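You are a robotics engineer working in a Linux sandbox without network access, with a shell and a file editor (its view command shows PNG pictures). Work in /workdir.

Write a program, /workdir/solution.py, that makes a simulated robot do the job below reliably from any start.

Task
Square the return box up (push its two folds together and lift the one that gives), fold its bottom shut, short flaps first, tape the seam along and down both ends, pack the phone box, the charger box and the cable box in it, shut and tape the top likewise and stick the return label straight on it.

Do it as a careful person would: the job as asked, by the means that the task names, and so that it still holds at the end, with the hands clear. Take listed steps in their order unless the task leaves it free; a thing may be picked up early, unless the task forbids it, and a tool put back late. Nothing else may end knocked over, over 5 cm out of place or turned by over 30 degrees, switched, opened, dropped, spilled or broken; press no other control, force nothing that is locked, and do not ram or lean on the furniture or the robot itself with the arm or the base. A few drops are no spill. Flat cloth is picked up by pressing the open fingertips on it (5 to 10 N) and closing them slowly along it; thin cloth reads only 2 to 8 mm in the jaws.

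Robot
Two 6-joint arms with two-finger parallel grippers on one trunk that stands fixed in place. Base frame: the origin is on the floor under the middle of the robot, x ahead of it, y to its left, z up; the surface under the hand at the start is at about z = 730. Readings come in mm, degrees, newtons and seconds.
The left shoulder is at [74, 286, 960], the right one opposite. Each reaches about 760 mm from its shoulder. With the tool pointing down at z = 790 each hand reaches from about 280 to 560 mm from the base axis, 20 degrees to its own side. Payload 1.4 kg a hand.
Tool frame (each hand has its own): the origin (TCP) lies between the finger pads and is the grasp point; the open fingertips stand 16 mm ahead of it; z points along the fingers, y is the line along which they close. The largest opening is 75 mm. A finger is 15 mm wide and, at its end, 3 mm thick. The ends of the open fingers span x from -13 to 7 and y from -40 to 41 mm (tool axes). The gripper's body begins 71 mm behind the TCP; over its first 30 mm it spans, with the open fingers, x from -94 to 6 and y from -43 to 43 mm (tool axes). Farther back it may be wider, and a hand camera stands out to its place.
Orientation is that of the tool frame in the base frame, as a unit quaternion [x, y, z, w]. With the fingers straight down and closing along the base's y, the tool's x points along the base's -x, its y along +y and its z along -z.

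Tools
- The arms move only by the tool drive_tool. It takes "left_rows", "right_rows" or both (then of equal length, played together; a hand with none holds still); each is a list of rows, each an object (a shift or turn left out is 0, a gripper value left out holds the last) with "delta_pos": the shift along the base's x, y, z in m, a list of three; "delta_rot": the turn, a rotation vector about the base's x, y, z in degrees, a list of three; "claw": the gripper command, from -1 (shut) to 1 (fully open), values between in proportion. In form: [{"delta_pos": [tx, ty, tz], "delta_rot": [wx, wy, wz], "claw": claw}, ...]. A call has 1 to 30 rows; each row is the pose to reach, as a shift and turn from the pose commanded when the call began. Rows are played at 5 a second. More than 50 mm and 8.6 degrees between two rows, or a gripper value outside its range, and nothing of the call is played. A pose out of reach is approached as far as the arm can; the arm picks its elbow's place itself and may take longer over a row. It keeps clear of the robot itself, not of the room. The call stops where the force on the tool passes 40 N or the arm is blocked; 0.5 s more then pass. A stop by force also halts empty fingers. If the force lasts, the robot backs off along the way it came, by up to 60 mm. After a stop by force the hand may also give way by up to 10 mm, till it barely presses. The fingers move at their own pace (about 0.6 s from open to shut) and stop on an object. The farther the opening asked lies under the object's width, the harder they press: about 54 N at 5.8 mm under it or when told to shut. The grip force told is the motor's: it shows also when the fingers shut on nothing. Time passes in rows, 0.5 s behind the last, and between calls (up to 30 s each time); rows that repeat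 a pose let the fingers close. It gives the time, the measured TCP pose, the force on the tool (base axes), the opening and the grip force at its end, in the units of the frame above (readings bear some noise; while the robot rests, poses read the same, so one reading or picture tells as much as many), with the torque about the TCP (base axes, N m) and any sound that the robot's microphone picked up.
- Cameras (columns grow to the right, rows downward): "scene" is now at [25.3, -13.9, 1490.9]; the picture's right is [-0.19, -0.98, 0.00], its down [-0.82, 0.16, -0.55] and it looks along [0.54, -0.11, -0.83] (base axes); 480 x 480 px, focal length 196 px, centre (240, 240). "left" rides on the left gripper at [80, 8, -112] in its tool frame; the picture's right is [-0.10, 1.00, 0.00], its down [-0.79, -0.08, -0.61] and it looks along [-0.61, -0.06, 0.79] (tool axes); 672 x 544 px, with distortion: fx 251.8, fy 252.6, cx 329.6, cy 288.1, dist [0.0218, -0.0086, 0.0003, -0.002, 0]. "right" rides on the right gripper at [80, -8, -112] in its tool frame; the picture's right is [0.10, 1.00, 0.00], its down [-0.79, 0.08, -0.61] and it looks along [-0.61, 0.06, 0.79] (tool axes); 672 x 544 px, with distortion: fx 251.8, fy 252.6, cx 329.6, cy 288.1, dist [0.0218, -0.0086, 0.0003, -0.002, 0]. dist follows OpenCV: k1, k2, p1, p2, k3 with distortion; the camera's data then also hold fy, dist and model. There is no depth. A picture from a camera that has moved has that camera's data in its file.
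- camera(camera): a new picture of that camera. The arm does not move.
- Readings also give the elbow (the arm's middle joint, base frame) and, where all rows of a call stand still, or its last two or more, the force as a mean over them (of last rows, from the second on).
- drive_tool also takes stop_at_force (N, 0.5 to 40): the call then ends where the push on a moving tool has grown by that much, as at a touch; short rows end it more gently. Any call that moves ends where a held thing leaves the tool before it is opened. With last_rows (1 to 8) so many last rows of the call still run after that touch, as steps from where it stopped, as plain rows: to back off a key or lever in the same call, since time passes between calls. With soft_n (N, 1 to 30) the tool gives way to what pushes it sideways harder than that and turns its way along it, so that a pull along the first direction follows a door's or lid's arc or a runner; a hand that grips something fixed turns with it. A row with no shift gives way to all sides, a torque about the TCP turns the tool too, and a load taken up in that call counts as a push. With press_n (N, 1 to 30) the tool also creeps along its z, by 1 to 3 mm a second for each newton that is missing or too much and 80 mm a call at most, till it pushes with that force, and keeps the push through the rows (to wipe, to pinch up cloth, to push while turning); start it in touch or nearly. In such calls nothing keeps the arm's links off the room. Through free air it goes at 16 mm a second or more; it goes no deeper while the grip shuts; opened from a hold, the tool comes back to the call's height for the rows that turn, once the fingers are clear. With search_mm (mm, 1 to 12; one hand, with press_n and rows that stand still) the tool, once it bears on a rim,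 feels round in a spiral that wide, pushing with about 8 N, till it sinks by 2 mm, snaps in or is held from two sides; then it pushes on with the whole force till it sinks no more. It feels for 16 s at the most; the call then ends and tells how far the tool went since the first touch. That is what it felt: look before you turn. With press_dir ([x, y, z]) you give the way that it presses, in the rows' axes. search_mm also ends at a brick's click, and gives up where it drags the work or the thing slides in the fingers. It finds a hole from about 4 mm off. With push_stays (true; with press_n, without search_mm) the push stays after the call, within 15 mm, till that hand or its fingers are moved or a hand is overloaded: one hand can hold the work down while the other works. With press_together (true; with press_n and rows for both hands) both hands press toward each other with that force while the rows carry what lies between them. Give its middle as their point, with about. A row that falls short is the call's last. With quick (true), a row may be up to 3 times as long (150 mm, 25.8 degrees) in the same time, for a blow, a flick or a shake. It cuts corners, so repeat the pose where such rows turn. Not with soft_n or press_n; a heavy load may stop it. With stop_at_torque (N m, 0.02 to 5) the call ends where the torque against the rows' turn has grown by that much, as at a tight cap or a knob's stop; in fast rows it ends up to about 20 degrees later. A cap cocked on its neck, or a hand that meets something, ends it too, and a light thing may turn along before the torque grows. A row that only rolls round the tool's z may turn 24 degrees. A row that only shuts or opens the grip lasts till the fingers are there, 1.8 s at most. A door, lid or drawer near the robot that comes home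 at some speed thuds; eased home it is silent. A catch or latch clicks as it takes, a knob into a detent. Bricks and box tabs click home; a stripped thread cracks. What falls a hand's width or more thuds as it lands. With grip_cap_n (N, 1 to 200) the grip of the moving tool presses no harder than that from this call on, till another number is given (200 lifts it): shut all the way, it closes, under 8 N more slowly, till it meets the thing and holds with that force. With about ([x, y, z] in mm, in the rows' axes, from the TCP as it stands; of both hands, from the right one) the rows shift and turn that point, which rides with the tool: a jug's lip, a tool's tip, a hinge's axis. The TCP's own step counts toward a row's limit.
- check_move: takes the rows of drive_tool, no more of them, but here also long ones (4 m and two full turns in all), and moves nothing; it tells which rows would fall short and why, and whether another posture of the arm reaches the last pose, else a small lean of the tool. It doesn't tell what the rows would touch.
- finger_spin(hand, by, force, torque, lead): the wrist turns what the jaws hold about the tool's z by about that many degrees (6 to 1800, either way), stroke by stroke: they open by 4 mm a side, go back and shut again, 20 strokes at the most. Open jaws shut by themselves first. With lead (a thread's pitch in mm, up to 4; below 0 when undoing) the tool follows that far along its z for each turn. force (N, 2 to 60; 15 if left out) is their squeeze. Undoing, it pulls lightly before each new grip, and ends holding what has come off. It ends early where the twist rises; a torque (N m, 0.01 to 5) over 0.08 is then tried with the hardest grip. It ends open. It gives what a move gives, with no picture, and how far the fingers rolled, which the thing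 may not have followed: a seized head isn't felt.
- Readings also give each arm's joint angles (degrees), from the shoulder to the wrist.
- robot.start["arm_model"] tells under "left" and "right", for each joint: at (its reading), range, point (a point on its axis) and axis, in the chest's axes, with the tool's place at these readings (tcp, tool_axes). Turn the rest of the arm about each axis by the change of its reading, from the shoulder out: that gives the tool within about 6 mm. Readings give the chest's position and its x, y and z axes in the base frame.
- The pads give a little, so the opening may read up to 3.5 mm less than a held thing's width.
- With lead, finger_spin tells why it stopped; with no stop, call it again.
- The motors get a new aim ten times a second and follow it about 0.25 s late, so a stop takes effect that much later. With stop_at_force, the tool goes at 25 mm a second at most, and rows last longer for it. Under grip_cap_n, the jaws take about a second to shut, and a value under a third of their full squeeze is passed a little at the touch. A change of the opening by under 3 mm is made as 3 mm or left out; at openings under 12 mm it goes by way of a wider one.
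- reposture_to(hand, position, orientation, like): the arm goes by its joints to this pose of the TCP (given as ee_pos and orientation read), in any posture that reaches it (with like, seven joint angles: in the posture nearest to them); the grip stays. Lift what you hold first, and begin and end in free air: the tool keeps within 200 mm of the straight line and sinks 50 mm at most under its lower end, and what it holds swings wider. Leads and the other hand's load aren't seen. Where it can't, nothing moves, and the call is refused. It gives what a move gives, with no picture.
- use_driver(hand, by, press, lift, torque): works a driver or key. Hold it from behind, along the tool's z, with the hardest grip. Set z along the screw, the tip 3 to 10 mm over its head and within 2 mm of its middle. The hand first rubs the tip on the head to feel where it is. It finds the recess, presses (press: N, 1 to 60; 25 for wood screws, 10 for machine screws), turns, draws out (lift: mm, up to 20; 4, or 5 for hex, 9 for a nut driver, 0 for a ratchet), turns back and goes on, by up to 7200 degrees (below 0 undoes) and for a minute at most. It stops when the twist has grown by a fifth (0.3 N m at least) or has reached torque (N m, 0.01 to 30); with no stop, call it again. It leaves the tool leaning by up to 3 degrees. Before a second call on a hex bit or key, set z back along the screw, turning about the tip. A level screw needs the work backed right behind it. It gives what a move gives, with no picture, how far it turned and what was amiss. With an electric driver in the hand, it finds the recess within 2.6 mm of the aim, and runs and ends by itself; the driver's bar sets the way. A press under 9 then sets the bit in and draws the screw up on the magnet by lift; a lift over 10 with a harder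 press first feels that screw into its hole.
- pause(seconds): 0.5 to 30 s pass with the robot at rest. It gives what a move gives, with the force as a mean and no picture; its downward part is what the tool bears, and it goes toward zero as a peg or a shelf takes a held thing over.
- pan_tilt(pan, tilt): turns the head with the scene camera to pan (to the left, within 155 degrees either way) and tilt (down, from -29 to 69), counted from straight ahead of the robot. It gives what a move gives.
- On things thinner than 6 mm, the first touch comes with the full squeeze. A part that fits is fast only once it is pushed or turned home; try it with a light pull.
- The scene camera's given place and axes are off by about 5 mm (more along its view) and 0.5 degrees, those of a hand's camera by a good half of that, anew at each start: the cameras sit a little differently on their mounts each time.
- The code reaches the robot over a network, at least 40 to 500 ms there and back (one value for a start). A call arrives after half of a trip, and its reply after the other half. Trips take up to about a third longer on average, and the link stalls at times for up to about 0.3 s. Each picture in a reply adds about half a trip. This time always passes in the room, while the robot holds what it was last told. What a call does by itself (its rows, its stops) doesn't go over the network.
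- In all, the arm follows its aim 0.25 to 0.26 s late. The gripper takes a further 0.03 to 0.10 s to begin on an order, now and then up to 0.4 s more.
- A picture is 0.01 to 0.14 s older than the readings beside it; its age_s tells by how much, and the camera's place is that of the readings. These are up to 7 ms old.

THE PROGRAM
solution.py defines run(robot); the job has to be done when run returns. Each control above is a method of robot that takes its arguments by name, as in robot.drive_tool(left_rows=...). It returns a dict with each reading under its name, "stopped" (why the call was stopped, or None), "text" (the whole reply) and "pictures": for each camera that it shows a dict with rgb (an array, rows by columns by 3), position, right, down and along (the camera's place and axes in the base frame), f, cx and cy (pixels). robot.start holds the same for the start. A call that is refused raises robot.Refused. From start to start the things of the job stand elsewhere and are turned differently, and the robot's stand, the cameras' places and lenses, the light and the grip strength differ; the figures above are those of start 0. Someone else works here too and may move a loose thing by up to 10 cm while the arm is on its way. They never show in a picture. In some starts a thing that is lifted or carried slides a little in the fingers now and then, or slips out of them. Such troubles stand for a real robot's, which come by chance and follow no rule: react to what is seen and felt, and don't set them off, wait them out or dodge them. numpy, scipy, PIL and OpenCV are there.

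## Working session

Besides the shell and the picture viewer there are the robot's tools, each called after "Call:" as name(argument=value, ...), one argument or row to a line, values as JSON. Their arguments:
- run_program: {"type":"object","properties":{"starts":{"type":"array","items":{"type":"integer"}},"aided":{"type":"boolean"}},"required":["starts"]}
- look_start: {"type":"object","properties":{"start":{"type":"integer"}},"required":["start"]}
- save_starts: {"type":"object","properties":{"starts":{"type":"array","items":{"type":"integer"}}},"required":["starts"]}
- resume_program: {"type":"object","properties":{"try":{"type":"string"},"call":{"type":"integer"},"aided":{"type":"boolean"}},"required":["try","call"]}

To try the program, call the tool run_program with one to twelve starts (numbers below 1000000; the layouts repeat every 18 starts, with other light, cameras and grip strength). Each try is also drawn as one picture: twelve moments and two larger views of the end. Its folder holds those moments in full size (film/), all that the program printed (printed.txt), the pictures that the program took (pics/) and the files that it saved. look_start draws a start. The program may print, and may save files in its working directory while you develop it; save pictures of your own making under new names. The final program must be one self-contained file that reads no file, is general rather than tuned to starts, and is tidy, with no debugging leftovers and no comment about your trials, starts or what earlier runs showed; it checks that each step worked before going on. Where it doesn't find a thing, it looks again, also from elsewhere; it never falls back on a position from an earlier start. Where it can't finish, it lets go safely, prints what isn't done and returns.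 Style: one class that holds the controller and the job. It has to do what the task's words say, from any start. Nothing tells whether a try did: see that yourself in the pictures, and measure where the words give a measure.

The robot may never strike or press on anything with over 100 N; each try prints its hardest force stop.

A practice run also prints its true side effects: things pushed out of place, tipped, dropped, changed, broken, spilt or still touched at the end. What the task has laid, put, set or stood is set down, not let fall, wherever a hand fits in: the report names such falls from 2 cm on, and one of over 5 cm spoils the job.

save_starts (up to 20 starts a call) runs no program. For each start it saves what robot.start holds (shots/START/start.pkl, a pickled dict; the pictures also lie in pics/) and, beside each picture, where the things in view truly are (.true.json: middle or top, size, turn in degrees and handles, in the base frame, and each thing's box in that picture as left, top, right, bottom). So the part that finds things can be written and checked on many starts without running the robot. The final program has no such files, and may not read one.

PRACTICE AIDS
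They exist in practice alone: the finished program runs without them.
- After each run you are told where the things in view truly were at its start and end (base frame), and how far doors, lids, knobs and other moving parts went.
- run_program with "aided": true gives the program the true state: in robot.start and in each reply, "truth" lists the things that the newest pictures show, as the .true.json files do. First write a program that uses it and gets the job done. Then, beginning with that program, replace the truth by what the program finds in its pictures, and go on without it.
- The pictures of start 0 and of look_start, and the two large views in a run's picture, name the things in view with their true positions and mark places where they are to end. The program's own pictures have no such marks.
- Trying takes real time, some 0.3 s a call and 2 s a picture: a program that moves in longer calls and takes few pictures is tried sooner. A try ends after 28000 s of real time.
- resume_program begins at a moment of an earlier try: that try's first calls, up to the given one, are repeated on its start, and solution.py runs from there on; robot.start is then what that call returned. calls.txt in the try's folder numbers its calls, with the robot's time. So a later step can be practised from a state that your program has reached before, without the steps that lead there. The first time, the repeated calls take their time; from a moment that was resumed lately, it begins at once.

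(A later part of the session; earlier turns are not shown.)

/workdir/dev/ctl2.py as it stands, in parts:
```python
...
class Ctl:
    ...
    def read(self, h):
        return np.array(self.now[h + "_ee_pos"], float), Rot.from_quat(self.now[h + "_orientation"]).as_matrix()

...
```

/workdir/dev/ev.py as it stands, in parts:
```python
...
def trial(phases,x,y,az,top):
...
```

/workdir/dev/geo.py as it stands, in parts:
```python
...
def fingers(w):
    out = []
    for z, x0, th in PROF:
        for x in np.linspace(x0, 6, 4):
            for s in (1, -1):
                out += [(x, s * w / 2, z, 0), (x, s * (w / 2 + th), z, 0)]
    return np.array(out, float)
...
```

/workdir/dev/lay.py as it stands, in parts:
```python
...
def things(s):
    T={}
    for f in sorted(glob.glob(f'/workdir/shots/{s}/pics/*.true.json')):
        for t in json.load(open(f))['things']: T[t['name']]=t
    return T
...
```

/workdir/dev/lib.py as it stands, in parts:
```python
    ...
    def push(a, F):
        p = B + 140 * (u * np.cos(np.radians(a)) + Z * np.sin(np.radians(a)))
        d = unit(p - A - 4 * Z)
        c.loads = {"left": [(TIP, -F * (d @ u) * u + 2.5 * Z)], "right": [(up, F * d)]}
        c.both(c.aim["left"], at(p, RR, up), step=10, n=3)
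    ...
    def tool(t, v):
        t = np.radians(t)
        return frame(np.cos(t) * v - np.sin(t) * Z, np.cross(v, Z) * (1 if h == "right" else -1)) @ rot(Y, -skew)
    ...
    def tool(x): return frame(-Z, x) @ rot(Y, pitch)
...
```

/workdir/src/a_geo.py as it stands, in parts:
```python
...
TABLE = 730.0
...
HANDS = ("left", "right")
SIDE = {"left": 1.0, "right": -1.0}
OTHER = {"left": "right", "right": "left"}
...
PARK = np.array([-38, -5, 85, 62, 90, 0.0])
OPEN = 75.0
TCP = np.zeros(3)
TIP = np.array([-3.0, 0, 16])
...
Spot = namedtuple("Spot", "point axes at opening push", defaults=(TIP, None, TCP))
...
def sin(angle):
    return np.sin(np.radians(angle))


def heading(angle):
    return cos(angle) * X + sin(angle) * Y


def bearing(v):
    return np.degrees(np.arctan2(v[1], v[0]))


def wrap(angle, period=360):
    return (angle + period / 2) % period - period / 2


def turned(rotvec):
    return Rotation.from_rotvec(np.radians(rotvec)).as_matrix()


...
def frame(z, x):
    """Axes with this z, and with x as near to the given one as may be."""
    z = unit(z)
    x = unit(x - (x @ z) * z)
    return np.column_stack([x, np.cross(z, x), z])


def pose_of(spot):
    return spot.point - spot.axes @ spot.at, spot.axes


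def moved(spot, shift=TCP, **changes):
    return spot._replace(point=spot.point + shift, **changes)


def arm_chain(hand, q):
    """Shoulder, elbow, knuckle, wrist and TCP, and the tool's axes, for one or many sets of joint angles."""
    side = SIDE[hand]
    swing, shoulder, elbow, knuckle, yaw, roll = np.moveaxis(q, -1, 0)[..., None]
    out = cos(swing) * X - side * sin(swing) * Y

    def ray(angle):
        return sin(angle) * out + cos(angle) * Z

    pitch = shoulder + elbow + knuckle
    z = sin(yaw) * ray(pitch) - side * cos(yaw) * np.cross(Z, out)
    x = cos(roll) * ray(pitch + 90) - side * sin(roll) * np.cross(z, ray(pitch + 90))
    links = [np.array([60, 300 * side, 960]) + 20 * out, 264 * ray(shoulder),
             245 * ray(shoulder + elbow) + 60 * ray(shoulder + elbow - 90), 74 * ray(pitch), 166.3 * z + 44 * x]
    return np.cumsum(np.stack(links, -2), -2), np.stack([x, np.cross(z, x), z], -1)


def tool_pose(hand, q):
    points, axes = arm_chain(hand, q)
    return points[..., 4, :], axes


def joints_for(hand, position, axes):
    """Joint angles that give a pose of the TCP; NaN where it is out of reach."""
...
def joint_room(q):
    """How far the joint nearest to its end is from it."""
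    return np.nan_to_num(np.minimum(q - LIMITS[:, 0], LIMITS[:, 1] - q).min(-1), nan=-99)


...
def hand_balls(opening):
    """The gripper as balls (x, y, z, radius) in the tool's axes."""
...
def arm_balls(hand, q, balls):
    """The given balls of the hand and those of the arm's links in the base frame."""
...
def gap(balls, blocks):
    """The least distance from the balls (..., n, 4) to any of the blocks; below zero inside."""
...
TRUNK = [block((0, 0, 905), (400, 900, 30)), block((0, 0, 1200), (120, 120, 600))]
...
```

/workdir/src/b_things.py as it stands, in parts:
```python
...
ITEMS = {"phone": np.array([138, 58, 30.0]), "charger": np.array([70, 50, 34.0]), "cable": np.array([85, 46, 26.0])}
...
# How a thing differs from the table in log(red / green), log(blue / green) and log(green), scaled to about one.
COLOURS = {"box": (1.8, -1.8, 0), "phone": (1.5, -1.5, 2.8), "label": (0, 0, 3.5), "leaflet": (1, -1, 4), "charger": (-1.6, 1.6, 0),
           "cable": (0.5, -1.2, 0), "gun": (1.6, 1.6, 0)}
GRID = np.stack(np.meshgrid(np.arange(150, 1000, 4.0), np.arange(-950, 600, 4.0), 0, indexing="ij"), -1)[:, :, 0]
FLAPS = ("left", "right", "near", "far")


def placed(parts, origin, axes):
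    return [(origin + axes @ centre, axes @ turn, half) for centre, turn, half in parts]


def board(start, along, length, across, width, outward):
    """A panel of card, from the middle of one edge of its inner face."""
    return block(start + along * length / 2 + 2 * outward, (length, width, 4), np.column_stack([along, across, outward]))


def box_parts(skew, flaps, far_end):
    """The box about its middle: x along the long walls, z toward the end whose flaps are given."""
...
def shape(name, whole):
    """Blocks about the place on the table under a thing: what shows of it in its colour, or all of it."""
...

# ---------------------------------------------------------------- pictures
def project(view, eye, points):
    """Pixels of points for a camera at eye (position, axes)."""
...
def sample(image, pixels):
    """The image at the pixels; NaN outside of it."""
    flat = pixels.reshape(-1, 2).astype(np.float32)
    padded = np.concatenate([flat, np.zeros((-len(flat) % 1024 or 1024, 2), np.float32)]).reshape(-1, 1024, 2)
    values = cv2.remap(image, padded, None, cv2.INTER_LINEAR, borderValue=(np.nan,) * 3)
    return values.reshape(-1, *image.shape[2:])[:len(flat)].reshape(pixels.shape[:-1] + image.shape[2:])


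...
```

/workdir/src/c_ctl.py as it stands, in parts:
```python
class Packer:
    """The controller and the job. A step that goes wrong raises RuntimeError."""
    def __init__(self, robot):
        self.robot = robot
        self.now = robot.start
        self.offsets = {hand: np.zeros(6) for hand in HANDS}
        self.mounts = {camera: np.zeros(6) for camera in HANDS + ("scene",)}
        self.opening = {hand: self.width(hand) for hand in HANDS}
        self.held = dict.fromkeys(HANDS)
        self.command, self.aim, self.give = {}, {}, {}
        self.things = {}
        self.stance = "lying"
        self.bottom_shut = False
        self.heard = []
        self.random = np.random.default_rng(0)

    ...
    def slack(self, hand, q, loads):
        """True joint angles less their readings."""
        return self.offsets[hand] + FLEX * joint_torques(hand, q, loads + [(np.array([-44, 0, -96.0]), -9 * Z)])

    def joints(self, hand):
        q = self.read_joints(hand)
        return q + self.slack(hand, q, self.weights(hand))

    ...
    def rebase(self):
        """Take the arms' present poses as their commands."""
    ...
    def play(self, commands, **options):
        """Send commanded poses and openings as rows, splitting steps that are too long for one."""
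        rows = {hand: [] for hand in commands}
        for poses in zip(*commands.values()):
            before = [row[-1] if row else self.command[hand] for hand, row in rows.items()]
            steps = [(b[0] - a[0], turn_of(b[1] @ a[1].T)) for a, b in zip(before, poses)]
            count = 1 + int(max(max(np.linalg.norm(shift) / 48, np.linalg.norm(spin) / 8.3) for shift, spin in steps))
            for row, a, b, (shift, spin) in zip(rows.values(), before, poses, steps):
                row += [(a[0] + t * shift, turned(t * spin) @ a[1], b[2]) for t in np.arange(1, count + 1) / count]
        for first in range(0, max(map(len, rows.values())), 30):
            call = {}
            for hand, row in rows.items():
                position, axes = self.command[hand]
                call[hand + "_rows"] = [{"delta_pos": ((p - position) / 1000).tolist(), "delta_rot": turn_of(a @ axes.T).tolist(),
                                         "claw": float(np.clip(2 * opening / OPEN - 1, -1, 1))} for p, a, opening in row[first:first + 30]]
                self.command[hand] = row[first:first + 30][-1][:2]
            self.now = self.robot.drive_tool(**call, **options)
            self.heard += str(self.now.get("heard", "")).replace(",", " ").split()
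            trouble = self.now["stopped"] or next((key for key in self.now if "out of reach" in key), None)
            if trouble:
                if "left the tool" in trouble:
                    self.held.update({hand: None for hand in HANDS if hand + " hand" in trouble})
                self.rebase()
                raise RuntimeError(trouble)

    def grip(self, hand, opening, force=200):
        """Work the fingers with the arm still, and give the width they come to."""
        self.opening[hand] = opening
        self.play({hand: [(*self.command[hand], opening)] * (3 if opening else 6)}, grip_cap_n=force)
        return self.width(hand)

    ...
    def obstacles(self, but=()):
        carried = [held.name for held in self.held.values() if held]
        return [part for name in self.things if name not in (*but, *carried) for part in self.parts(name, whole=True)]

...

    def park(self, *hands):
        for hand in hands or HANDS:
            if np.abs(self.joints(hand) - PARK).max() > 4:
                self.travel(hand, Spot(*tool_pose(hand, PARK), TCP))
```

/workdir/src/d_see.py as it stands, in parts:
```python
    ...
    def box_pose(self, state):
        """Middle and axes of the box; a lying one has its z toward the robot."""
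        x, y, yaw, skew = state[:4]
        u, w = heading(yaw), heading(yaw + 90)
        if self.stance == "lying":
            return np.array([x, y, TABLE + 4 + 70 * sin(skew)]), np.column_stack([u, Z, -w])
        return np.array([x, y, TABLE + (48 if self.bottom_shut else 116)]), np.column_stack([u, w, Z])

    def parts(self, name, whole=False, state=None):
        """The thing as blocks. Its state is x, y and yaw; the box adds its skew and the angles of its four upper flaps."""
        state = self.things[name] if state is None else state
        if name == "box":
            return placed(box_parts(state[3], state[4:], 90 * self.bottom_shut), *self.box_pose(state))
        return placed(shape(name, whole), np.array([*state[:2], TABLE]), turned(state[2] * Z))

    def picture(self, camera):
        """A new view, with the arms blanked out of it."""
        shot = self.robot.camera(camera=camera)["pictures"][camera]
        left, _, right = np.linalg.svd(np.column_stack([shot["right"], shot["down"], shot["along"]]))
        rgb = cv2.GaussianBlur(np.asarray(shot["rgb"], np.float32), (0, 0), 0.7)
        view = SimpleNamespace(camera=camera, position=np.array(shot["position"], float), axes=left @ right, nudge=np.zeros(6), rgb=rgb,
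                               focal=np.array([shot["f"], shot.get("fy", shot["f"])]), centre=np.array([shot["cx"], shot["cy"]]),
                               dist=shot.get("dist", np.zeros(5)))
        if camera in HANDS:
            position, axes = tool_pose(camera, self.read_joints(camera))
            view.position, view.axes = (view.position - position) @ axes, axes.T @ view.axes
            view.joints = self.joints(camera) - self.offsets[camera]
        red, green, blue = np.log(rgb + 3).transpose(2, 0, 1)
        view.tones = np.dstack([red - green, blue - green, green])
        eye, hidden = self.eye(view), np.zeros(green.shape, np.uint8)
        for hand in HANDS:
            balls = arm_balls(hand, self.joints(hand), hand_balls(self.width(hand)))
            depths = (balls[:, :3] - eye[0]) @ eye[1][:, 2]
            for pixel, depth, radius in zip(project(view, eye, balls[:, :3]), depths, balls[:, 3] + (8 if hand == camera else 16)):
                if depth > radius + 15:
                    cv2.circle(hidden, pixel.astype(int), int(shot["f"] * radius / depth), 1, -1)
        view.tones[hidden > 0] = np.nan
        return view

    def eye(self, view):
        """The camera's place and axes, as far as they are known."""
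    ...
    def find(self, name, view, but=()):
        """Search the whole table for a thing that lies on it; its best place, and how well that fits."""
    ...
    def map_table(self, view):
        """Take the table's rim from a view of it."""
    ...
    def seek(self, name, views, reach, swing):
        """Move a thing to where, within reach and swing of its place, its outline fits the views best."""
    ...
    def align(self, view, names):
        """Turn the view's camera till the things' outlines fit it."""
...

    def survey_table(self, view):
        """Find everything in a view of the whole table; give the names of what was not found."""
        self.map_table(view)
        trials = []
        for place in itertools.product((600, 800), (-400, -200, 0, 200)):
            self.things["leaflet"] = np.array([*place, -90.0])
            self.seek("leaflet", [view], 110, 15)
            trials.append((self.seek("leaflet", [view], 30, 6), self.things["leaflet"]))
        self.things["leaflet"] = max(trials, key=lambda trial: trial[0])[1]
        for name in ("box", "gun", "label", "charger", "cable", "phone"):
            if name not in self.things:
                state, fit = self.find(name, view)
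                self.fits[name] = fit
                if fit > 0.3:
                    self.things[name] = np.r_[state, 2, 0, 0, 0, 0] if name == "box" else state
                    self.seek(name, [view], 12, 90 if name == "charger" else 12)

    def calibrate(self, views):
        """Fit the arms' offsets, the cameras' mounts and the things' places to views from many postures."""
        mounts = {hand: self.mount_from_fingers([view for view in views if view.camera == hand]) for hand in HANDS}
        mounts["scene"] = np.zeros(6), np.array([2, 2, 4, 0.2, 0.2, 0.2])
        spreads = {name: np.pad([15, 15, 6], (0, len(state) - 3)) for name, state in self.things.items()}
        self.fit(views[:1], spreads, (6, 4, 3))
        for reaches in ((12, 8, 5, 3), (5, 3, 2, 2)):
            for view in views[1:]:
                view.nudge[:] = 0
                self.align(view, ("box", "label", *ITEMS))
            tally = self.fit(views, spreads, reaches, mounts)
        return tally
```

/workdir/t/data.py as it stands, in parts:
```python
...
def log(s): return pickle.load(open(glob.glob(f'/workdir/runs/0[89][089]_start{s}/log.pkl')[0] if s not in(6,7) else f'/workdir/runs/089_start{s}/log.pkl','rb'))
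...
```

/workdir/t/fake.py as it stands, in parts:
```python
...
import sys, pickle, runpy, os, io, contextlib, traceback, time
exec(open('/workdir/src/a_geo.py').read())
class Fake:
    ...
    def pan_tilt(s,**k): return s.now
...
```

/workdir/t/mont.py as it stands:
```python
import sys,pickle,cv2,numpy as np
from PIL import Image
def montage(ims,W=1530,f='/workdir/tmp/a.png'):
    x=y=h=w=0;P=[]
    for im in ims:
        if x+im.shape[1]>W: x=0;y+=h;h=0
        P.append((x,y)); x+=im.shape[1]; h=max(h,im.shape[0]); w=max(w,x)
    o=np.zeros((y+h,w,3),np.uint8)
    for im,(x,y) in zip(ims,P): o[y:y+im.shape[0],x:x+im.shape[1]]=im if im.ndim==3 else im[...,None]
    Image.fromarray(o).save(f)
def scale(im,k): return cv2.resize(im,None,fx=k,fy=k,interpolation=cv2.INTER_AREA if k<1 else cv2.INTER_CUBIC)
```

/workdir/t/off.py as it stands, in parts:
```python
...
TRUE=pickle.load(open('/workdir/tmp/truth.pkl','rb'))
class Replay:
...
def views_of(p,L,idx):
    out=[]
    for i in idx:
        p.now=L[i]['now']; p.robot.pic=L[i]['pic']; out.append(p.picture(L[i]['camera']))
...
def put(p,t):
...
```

```bash
cd /workdir/src; python3 - <<'E'
import re
def sub(f,a,b):
    s=open(f).read(); assert a in s,(f,a); open(f,'w').write(s.replace(a,b,1))
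sub('b_things.py','"phone": (1.5, -1.5, 2.8)','"phone": (3, -3, 1.2)')
sub('a_geo.py','''def arm_chain(hand, q):''','''def above(spot, rise, back=0):
    """The spot raised and drawn back along the fingers, without its push."""
    return moved(spot, rise * Z - back * spot.axes[:, 2], push=TCP)


def on(state, spot, height=TABLE):
    """A spot given in the axes of a thing with this state (x, y, yaw), in the base frame."""
    turn = turned(state[2] * Z)
    return spot._replace(point=turn @ spot.point + [*state[:2], height], axes=turn @ spot.axes, push=turn @ spot.push)


def arm_chain(hand, q):''')
sub('a_geo.py','''OPEN = 75.0
''','''WATCH = {"left": np.array([-18, 18, 111, 69, 30, 66.0]), "right": np.array([-41, 13, 88, 71, 56, -51.0])}
SURVEY = np.array([[14, 14, 93, 24, 70, -74], [8, 38, 57, 72, 47, 10], [-13, 37, 85, 67, 41, 34], [-7, 29, 95, 70, 50, 73],
                   [48, 21, 74, 70, 114, 82], [62, -6, 131, 9, 134, 83], [63, 5, 113, 70, 126, -84]], float)
OPEN = 75.0
''')
sub('a_geo.py','''SIDE = {''','''CAMERAS = ("scene", *HANDS)
SIDE = {''')
sub('c_ctl.py','''for camera in HANDS + ("scene",)}''','''for camera in CAMERAS}''')
sub('c_ctl.py','''    def park(self, *hands):
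        for hand in hands or HANDS:
            if np.abs(self.joints(hand) - PARK).max() > 4:
                self.travel(hand, Spot(*tool_pose(hand, PARK), TCP))''','''    def assume(self, hand, q):
        if np.abs(self.joints(hand) - q).max() > 4:
            self.travel(hand, Spot(*tool_pose(hand, q), TCP))

    def park(self, *hands):
        for hand in hands or HANDS:
            self.assume(hand, PARK)

    def watch(self, *hands):
        """Hold the hands aside with their cameras on the work."""
        for hand in hands or HANDS:
            self.assume(hand, WATCH[hand])

    def can_reach(self, hand, spots, blocks):
        """Whether the arm can hold each of the spots, clear of the blocks."""
        q = np.array([joints_for(hand, *pose_of(spot)) for spot in spots])
        return joint_room(q - self.offsets[hand]).min() > 5 and gap(arm_balls(hand, q, hand_balls(spots[0].opening)), blocks + TRUNK).min() > 4''')
sub('d_see.py','''        if name == "box":
            return placed(box_parts(state[3], state[4:], 90 * self.bottom_shut), *self.box_pose(state))
        return placed(shape(name, whole), np.array([*state[:2], TABLE]), turned(state[2] * Z))''','''        if name == "box":
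            return placed(box_parts(state[3], state[4:], 90 * self.bottom_shut), *self.box_pose(state))
        for hand, held in self.held.items():
            if held and held.name == name:
                return placed(placed(shape(name, whole), *self.in_hand(hand, state)), *tool_pose(hand, self.joints(hand)))
        return placed(shape(name, whole), np.array([*state[:2], TABLE]), turned(state[2] * Z))

    def in_hand(self, hand, state=None):
        """Origin and axes of the held thing in those of the tool. Its state is how it has shifted and turned in the fingers."""
        held = self.held[hand]
        state = self.things[held.name] if state is None else state
        turn = turned(state[3:])
        return turn @ held.origin + state[:3], turn @ held.axes''')
s=open('d_see.py').read()
i=s.index('    def survey_table'); j=s.index('    def calibrate')
s=s[:i]+'''    def discover(self, name, view):
        """Look for a thing all over the table in one view; tell whether it was found."""
        state, fit = self.find(name, view)
        if fit > 0.45:
            self.things[name] = np.r_[state, 2, 0, 0, 0, 0] if name == "box" else state
            self.seek(name, [view], 12, 90 if name == "charger" else 12)
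        return fit > 0.45

    def find_leaflet(self, view):
        trials = []
        for place in itertools.product((600, 800), (-400, -200, 0, 200)):
            self.things["leaflet"] = np.array([*place, -90.0])
            self.seek("leaflet", [view], 110, 15)
            trials.append((self.seek("leaflet", [view], 30, 6), self.things["leaflet"]))
        self.things["leaflet"] = max(trials, key=lambda trial: trial[0])[1]

    def face_carton(self, views):
        """Turn the flat carton's yaw, if need be, so that the slots between its upper flaps lie left of its middle."""
        state = self.things["box"]
        local = np.array(list(itertools.product((-25, 25), np.arange(-12, 13), np.r_[-108:-55:4, 56:109:4])))
        points = np.c_[local[:, 0] + local[:, 1], local[:, 2], np.full(len(local), 9)] @ turned(state[2] * Z).T + [*state[:2], TABLE]
        light = np.ma.masked_invalid([sample(view.tones, project(view, self.eye(view), points))[:, 2] for view in views])
        lines = light.reshape(len(views), 2, 25, -1).mean(-1)
        if (lines.mean(-1) - lines.min(-1)).sum(0).argmax():
            state[2] = wrap(state[2] + 180)

'''+s[j:]
s=s.replace('self.align(view, ("box", "label", *ITEMS))','self.align(view, [name for name in self.things if name not in ("gun", "leaflet")])')
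s+='''
    def survey(self):
        """Find everything, and learn from the same pictures where the hands and cameras truly are."""
        self.rebase()
        self.park()
        self.now = self.robot.pan_tilt(pan=-12, tilt=58)
        views = [self.picture("scene")]
        self.map_table(views[0])
        self.find_leaflet(views[0])
        missing = [name for name in ("box", "gun", "label", "charger", "cable", "phone") if not self.discover(name, views[0])]
        for hand in HANDS:
            for q in SURVEY:
                self.assume(hand, q)
                views.append(self.picture(hand))
            self.park(hand)
        self.calibrate(views)
        for name in missing:
            if not any(self.discover(name, view) and self.measure(name, views, 20, 12) for view in views):
                raise RuntimeError(f"the {name} is nowhere to be seen")
        self.face_carton(views)

    def measure(self, name, views, reach, swing):
        """Fit a thing to the views from within reach and swing of its place; tell whether they bear its outline out."""
        while reach > 15:
            self.seek(name, views, reach, swing)
            reach, swing = reach / 5, swing / 5
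        spread = [12, 12, 8]
        if name == "box":
            spread += [0] * 5 if self.things[name][3] < 10 else [8] + [10] * 4
        on_edge, in_sight = self.fit(views, {name: spread}, (8, 5, 3, 2))[name].sum(0)
        self.share = on_edge / max(in_sight, 20), in_sight
        return on_edge > 0.55 * max(in_sight, 20)

    def look(self, name, cameras=CAMERAS):
        """Find a thing again, where it should be or farther off; give how far that is from where it should be."""
        expected, views = self.things[name].copy(), [self.picture(camera) for camera in cameras]
        for reach, swing in ((24, 12), (130, 90)):
            if self.measure(name, views, reach, swing):
                return np.linalg.norm(self.things[name][:3] - expected[:3])
            self.things[name] = expected.copy()
        raise RuntimeError(f"the {name} is not where it should be")
'''
open('d_see.py','w').write(s)
E
cat > e_hand.py <<'E'

    # ------------------------------------------------------------ moving things about
    def take(self, name, choose):
        """Grip a thing with the hand and the grasp, in the thing's own axes, that choose() gives; give these two."""
        for _ in range(3):
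            hand, grasp = choose()
            self.travel(hand, above(on(self.things[name], grasp), HOVER))
            if self.look(name, [hand]) < 15:
                break
        else:
            raise RuntimeError(f"the {name} does not stay in its place")
        spot = on(self.things[name], grasp)
        self.go(step=20, **{hand: [above(spot, 35), spot]})
        width, force, weight, centre = GRIPS[name]
        if abs(self.grip(hand, 0, force) - width) > 4:
            raise RuntimeError(f"the fingers missed the {name}")
        position, axes = pose_of(grasp)
        origin = -(position + self.miss(hand)[2] * Z) @ axes
        balls = balls_of(placed(shape(name, whole=True), origin, axes.T))
        self.held[hand] = SimpleNamespace(name=name, origin=origin, axes=axes.T, weight=weight, centre=origin + centre @ axes,
                                          balls=balls, opening=grasp.opening, source=self.things[name])
        self.things[name] = np.zeros(6)
        return hand, grasp

    def holding(self, hand, state, height=TABLE):
        """The spot at which the held thing has this state."""
        origin, axes = self.in_hand(hand)
        return on(state, Spot(TCP, axes.T, origin), height)

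    def lower(self, hand, state, height=TABLE, opening=None):
        """From above its place, set the held thing down and let go of it."""
        held, spot = self.held[hand], self.holding(hand, state, height)
        self.go(step=25, **{hand: above(spot, 20)})
        self.go(step=8, **{hand: above(spot, 2)})
        self.held[hand], self.things[held.name] = None, np.array(state[:3], float)
        self.go(rows=3, **{hand: spot})
        self.grip(hand, opening or held.opening)

    def carry(self, hand, state, rise):
        """Lift the held thing, bring it to another place on the table and leave it there."""
        self.shift(hand, rise * Z, step=15, rows=3)
        self.travel(hand, above(self.holding(hand, state), rise))
        self.lower(hand, state)
        self.shift(hand, HOVER * Z)

    def can_take(self, hand, name, grasp, state=None):
        spot = on(self.things[name] if state is None else state, grasp)
        return self.can_reach(hand, [spot, above(spot, HOVER)], self.obstacles(but=[name]))

    def room_round(self, name, states):
        """The least gap between a thing, at any of these states, and the others."""
        return gap(np.array([balls_of(self.parts(name, True, state)) for state in states]), self.obstacles(but=[name])).min()

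    def slide(self, name, goal, top, close=(10, 4)):
        """Slide a thing to a goal (x, y, yaw) under two fingertips that press on its top."""
        for _ in range(6):
            off = goal - self.things[name][:3]
            if np.linalg.norm(off[:2]) < close[0] and abs(wrap(off[2])) < close[1]:
                return
            hand, touch, way = self.plan_slide(name, goal, top)
            self.travel(hand, above(on(way[0], touch), 60))
            if self.look(name, ["scene", hand]) > 15:
                continue
            way = way + np.linspace(1, 0, len(way))[:, None] * (self.things[name][:3] - way[0])
            self.go(step=20, **{hand: above(on(way[0], touch), 4)})
            self.go(rows=4, **{hand: on(way[0], touch)})
            drag = [np.r_[2 * (b - a)[:2] / max(np.linalg.norm((b - a)[:2]), 8), 0] for a, b in zip(way, way[1:])]
            self.go(step=12, turn=4, **{hand: [on(state, touch)._replace(push=touch.push + pull) for state, pull in zip(way[1:], drag)]})
            self.things[name][:3] = way[-1]
            self.go(rows=3, **{hand: above(on(way[-1], touch), 0)})
            self.shift(hand, 60 * Z)
            self.look(name, ["scene", hand])
        raise RuntimeError(f"the {name} does not slide to its place")

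    def plan_slide(self, name, goal, top):
        """A hand, its touch in the thing's axes and a free way toward the goal, or part of one."""
        state, blocks = self.things[name], self.obstacles(but=[name])
        start, goal = state[:3], np.array([*goal[:2], state[2] + wrap(goal[2] - state[2])])
        ways = [np.linspace(start, goal, 17) + np.outer(sin(np.linspace(0, 180, 17)), [*bulge, 0])
                for bulge in sorted(itertools.product(range(-90, 91, 30), repeat=2), key=np.linalg.norm)]
        way = max(ways, key=lambda way: min(15, self.room_round(name, [np.r_[step, state[3:]] for step in way[2:]])))
        opening = OPEN if name == "box" else 30
        for part, lean, hand, yaw in itertools.product((way, way[:9]), (0, -10, 10, -20, 20), HANDS[::-1], range(0, 360, 20)):
            touch = Spot(top * Z, frame(-Z, heading(yaw)) @ turned(lean * Y), opening=opening, push=-4.5 * Z)
            if self.can_reach(hand, [above(on(step, touch), rise) for step in part[::4] for rise in (0, 60)], blocks):
                return hand, touch, part
        raise RuntimeError(f"no hand can slide the {name}")

    # ------------------------------------------------------------ making room
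    def packing_grasp(self, name, state=None):
        """The left hand's grasp with which an item fits into the box, if the hand can take it so."""
        pitch, off = PACKING[name][:2]
        grasps = [item_grasp(name, flip, pitch, 0, off) for flip in (0, 180)]
        return next((grasp for grasp in grasps if self.can_take("left", name, grasp, state)), None)

    def lies_aside(self, name, state):
        return (balls_of(self.parts(name, True, state))[:, 1].min() > ASIDE and gap(np.array([[*state[:2], TABLE, 0]]), [self.table]) < 1
                and self.packing_grasp(name, state))

    def plan_aside(self, name):
        """A grasp of the left hand and a place for the item beside the work, or None."""
        options = sorted(itertools.product((0, 180), range(-55, 56, 5), (0, -8, 8, -16, 16), (0, -12, 12, -24, 24)),
                         key=lambda option: np.abs(option) @ [0, 1, 5, 0.7])
        grasps = (item_grasp(name, *option) for option in options)
        places = sorted(itertools.product(range(330, 561, 15), range(ASIDE + 25, 400, 15), range(0, 360, 30)),
                        key=lambda place: np.hypot(place[0] - 330, 3 * (place[1] - ASIDE)))
        for grasp in itertools.islice((grasp for grasp in grasps if self.can_take("left", name, grasp)), 0, 200, 20):
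            for place in map(np.array, places):
                if self.can_take("left", name, grasp, place) and self.room_round(name, [place]) > 32 and self.lies_aside(name, place):
                    return grasp, place

    def set_aside(self, name):
        """Put an item where it is out of the way and can be packed from; tell whether the left hand could."""
        plan = self.plan_aside(name)

        def choose():
            nonlocal plan
            if not self.can_take("left", name, plan[0]):
                plan = self.plan_aside(name)
            if not plan:
                raise RuntimeError(f"the {name} is out of reach")
            return "left", plan[0]

        if plan:
            self.take(name, choose)
            self.carry("left", plan[1], 50)
            self.look(name, ["left"])
        return bool(plan)

    def bring_near(self, name):
        """Slide an item to where the left hand can take it."""
        state = self.things[name]
        shifts = sorted(itertools.product(range(-160, 161, 20), range(-160, 161, 20), [0]), key=np.linalg.norm)
        grasps = [item_grasp(name, flip, pitch, 0, 0) for flip in (0, 180) for pitch in (-15, 0, 15)]
        for goal in state + shifts:
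            if self.room_round(name, [goal]) > 25 and any(self.can_take("left", name, grasp, goal) for grasp in grasps):
                self.park("left")
                self.slide(name, goal, ITEMS[name][2], close=(15, 20))
                return self.park("right")
        raise RuntimeError(f"there is no room to bring the {name} to")

    def clear_table(self):
        """Put the items that are still to be packed aside."""
        for _ in range(8):
            strays = [name for name in ITEMS if name in self.things and not self.lies_aside(name, self.things[name])]
            if not strays:
                return
            if not any(self.set_aside(name) for name in strays):
                self.bring_near(strays[0])
        raise RuntimeError("the items are still in the way")

    def move_gun(self, goal, slack):
        """Move the tape gun to within the slack (mm, degrees) of a goal, in one go or more."""
        def choose():
            nonlocal end
            state = self.things["gun"]
            for part, (along, pitch, lean) in itertools.product((1, 0.85, 0.7, 0.5), options):
                grasp, end = gun_grasp(along, 180, pitch, lean), state + part * (goal - state)
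                if self.can_take("right", "gun", grasp) and self.can_take("right", "gun", grasp, end):
                    return "right", grasp
            raise RuntimeError("the tape gun is out of reach")

        options = sorted(itertools.product(range(-48, -130, -12), range(0, -46, -5), (0, -6, 6, -12, 12)),
                         key=lambda option: np.abs(option) @ [1, 0.4, 2])
        end = goal
        for _ in range(4):
            goal[2] = self.things["gun"][2] + wrap(goal[2] - self.things["gun"][2])
            off = goal - self.things["gun"]
            if np.linalg.norm(off[:2]) < slack[0] and abs(off[2]) < slack[1]:
                return
            self.take("gun", choose)
            self.carry("right", end, 22)
            self.look("gun", ["right"])
        raise RuntimeError("the tape gun is not in its place")
E
python3 - <<'E'
def sub(f,a,b):
    s=open(f).read(); assert a in s,(f,a); open(f,'w').write(s.replace(a,b,1))
sub('b_things.py','''FLAPS = ("left", "right", "near", "far")
''','''FLAPS = ("left", "right", "near", "far")
# Width in the jaws, squeeze, weight and centre of mass.
GRIPS = {"phone": (58, 20, 2.0, 15 * Z), "charger": (49.5, 20, 0.8, 17 * Z), "cable": (45.5, 20, 0.6, 13 * Z), "gun": (22, 200, 5.0, np.array([10, -5, 29.0]))}
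# How an item is held to go into the box (pitch, offset) and where it goes (u, w, turn, height over the table).
PACKING = {"phone": (16, 24, 0, 0, 0, 8), "charger": (0, 16, -29, -10, 90, 38), "cable": (0, 22, 29, -5, 90, 38)}
HOVER = 75.0
ASIDE = 160          # the work keeps to the right of this y
# Where the arms can do each piece of the work (x, y, yaw).
SQUARING, FOLDING, TAPING = np.array([410, -130, -80.0]), np.array([485, -210, -64.0]), np.array([452, -165, -56.0])
GUN_STAND = np.array([390, -543, 47.0])
''')
sub('b_things.py','''def board(start''','''def balls_of(parts):
    """Points on the edges and faces of blocks, as balls without a radius."""
    points = np.vstack([centre + np.array(list(itertools.product(*[np.linspace(-h, h, 2 + int(h / 25)) if h > 3 else [0] for h in half]))) @ axes.T
                        for centre, axes, half in parts])
    return np.c_[points, np.zeros(len(points))]


def board(start''')
sub('b_things.py','''# ---------------------------------------------------------------- pictures''','''def item_grasp(name, flip, pitch, lean, off):
    """A grasp from above across an item, in its own axes."""
    _, width, height = ITEMS[name]
    x, opening = heading(flip), min(OPEN, width + 22)
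    tip = max(height - 19, 5 + opening / 2 * sin(abs(lean)) + 10 * sin(abs(pitch)))
    return Spot(off * x + tip * Z, turned(lean * x) @ frame(-Z, x) @ turned(pitch * Y), 16 * Z, opening)._replace(
        point=off * x + tip * Z + 16 * sin(pitch) * x)


def gun_grasp(along, flip, pitch, lean):
    """A grasp from above across the tape gun's handle, in the gun's own axes."""
    return Spot(np.array([along, -17, 25.0]), turned(lean * X) @ frame(-Z, heading(flip)) @ turned(pitch * Y), TCP, 60)


# ---------------------------------------------------------------- pictures''')
sub('b_things.py','''    return Spot(off * x + tip * Z, turned(lean * x) @ frame(-Z, x) @ turned(pitch * Y), 16 * Z, opening)._replace(
        point=off * x + tip * Z + 16 * sin(pitch) * x)''','''    return Spot((off + 16 * sin(pitch)) * x + tip * Z, turned(lean * x) @ frame(-Z, x) @ turned(pitch * Y), 16 * Z, opening)''')
sub('c_ctl.py','''                if "left the tool" in trouble:
                    self.held.update({hand: None for hand in HANDS if hand + " hand" in trouble})
''','''                for hand in HANDS:
                    if "left the tool" in trouble and hand + " hand" in trouble:
                        self.lose(hand)
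''')
sub('c_ctl.py','''    def grip(self, hand, opening, force=200):''','''    def lose(self, hand):
        """Take what the hand held to lie under it."""
        held = self.held[hand]
        if held:
            position, axes = tool_pose(hand, self.joints(hand))
            self.things[held.name] = np.array([*(position + axes @ held.origin)[:2], bearing(axes @ held.axes[:, 0])])
            self.held[hand] = None

    def grip(self, hand, opening, force=200):''')
E
cd ../t; cat > plan.py <<'E'
exec(open('off.py').read())
TRUE[10]['gun']=np.array([556,-660,-3.])
class P(Packer):
    def travel(s,*a,**k): pass
    def go(s,*a,**k): pass
    def park(s,*a): pass
    def look(s,*a): return 0
    def miss(s,h): return TCP
    def grip(s,h,o,force=0): return GRIPS[s.cur][0]
    def shift(s,*a,**k): pass
    def take(s,name,choose):
        s.cur=name; h,g=Packer.take(s,name,choose); print(name[:3],g.point.round().astype(int)[[0,2]],(g.axes[:2,2]*57).round().astype(int),end=''); return h,g
    def lower(s,h,st,*a): print('->',st.round().astype(int),end=' '); Packer.lower(s,h,st,*a)
    def plan_slide(s,n,g,t):
        h,touch,way=Packer.plan_slide(s,n,g,t); print('slide',n,h[0],len(way),way[-1].round().astype(int),'room %.0f'%s.room_round(n,[np.r_[w,s.things[n][3:]] for w in way]),'lean %.0f'%np.degrees(np.arccos(-touch.axes[2,2])),end=' '); return h,touch,way
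for s in eval(sys.argv[1]):
    L=log(s); p=P(Replay(L)); v,=views_of(p,L,[0]); p.map_table(v); put(p,TRUE[s]); t=time.time(); print(s,end=' ')
    try:
        p.clear_table(); p.slide('box',SQUARING,10); home=p.things['gun'].copy(); p.move_gun(GUN_STAND.copy(),(20,8)); p.move_gun(home,(25,12))
    except RuntimeError as e: print('ERR',e,end='')
    print(' t%.0f'%(time.time()-t))
E
python3 plan.py 'range(18)'
```

```text
0 pho [ 0 11] [0 0]-> [330 200 180] cha [ 7 15] [24  0]-> [465 200  90] cab [1 7] [5 0]-> [555 215  90] slide box r 17 [ 410 -130  -80] room 37 lean 0 gun [-48  25] [24  0]-> [ 390 -543   47] gun [-48  25] [24  0]-> [ 519 -645    6]  t3
1 pho [-1 11] [-5  0]-> [330 200 180] cha [ 0 15] [0 0]-> [330 290 180] slide box r 17 [ 410 -130  -80] room 78 lean 0 gun [-48  25] [0 0]-> [ 390 -543   47] gun [-48  25] [0 0]-> [ 462 -545  -10]  t3
2 cha [ 9 15] [33  0]-> [330 305  60] slide box r 17 [ 410 -130  -80] room 102 lean 0 gun [-48  25] [10  0]-> [ 390 -543   47] gun [-48  25] [10  0]-> [ 539 -512   33]  t3
3 pho [ 4 11] [15  0]-> [345 200   0] cha [ 0 15] [0 0]-> [480 200  90] cab [ 9 11] [33  0]-> [555 260 300] slide box r 17 [ 410 -130  -80] room 27 lean 0 gun [-48  25] [5 0]-> [ 390 -543   47] gun [-48  25] [5 0]-> [ 503 -582  -13]  t3
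4 pho [ 0 11] [0 0]-> [330 230 180] cha [12 18] [44  5]-> [465 200 270] cab [0 7] [0 0]-> [495 290 330] slide box r 17 [ 410 -130  -80] room 39 lean 0 gun [-48  25] [0 0]-> [ 390 -543   47] gun [-48  25] [0 0]-> [ 473 -407    5]  t5
5 pho [ 0 11] [0 0]-> [330 200 180] cha [ 3 15] [10  0]-> [465 200  90] cab [13 23] [47  9]-> [555 215 270] slide box r 17 [ 410 -130  -80] room 25 lean 0 gun [-48  25] [ 24 -11]-> [ 390 -543   47] gun [-48  25] [ 24 -11]-> [ 530 -660   28]  t3
6 pho [ 8 11] [28  0]-> [360 200   0] cha [ 0 15] [0 0]-> [495 200  90] cab [7 9] [24  0]-> [360 290   0] slide box r 17 [ 410 -130  -80] room 40 lean 0 gun [-48  25] [19  0]-> [ 390 -543   47] gun [-48  25] [19  0]-> [ 536 -565   26]  t4
7 pho [-8 11] [-28   0]-> [360 200 180] cha [ 0 15] [0 0]-> [495 200  90] cab [-1  7] [-5  0]-> [330 290   0] slide box r 17 [ 410 -130  -80] room 34 lean 0 gun [-48  25] [5 0]-> [ 390 -543   47] gun [-48  25] [5 0]-> [ 504 -579   -5]  t3
8 pho [ 0 11] [0 0]-> [330 200 180] cha [-3 15] [-10   0]-> [465 200  90] cab [0 7] [0 0]-> [555 215  90] slide box r 17 [ 410 -130  -80] room 4 lean 0 gun [-48  25] [10  0]-> [ 390 -543   47] gun [-48  25] [10  0]-> [ 528 -596   -8]  t3
9 pho [ 0 11] [0 0]-> [330 200   0] cha [ 1 15] [5 8]-> [465 200 270] cab [10 11] [37  0]-> [345 290   0] slide box r 17 [ 410 -130  -80] room 73 lean 0 gun [-48  25] [5 0]-> [ 390 -543   47] gun [-48  25] [5 0]-> [ 526 -542    5]  t3
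10 pho [ 0 11] [0 0]-> [330 200   0] cha [ 0 15] [0 0]-> [465 200  90] cab [-1 13] [-47   0]-> [555 215  90] slide box r 17 [ 410 -130  -80] room 49 lean 0 gun [-48  25] [28  0]-> [ 390 -543   47] gun [-48  25] [28  0]-> [ 556 -660   -3]  t2
11 pho [ 0 11] [0 0]-> [330 200   0] cha [ 0 15] [0 0]-> [465 200  90] cab [7 9] [24  0]-> [555 215 270] slide box r 17 [ 410 -130  -80] room 72 lean 0 gun [-48  25] [10  0]-> [ 390 -543   47] gun [-48  25] [10  0]-> [ 507 -592   -2]  t2
12 pho [ 0 11] [0 0]-> [330 200 180] cha [ 0 15] [0 0]-> [465 200  90] cab [0 7] [0 0]-> [555 215  90] slide box r 17 [ 410 -130  -80] room 6 lean 0 gun [-48  25] [24  0]-> [ 390 -543   47] gun [-48  25] [24  0]-> [ 545 -623    9]  t2
13 pho [ 0 11] [0 0]-> [330 200 180] cha [ 0 15] [0 0]-> [465 200  90] cab [-8 10] [-28   0]-> [555 215  90] slide box r 17 [ 410 -130  -80] room 54 lean 0 gun [-48  25] [0 0]-> [ 390 -543   47] gun [-48  25] [0 0]-> [ 467 -580  -14]  t2
14 pho [-1 11] [-5  0]-> [330 200 180] cha [ 1 15] [5 0]-> [465 200  90] cab [0 7] [0 0]-> [555 215  90] slide box r 17 [ 410 -130  -80] room 28 lean 0 gun [-48  25] [24  0]-> [ 390 -543   47] gun [-48  25] [24  0]-> [ 508 -627   20]  t2
15 pho [ 0 11] [0 0]-> [330 200 180] cha [ 0 15] [0 0]-> [465 200  90] cab [7 9] [24  0]-> [555 215 270] slide box r 17 [ 410 -130  -80] room 18 lean 0 gun [-48  25] [24  0]-> [ 390 -543   47] gun [-48  25] [24  0]-> [ 502 -595   35]  t2
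16 pho [-4 11] [-15   0]-> [345 200 180] cha [ 0 15] [0 0]-> [510 200 180] cab [1 7] [5 0]-> [330 290   0] slide box r 17 [ 410 -130  -80] room 20 lean 0 gun [-48  25] [0 0]-> [ 390 -543   47] gun [-48  25] [0 0]-> [ 514 -455   24]  t3
17 pho [-11  12] [-40   0]-> [330 230  90] cha [ 0 15] [0 0]-> [420 200  90] cab [3 7] [10  0]-> [525 185   0] slide box r 17 [ 410 -130  -80] room 15 lean 0 gun [-48  25] [0 0]-> [ 390 -543   47] gun [-48  25] [0 0]-> [ 429 -562   -5]  t2
```

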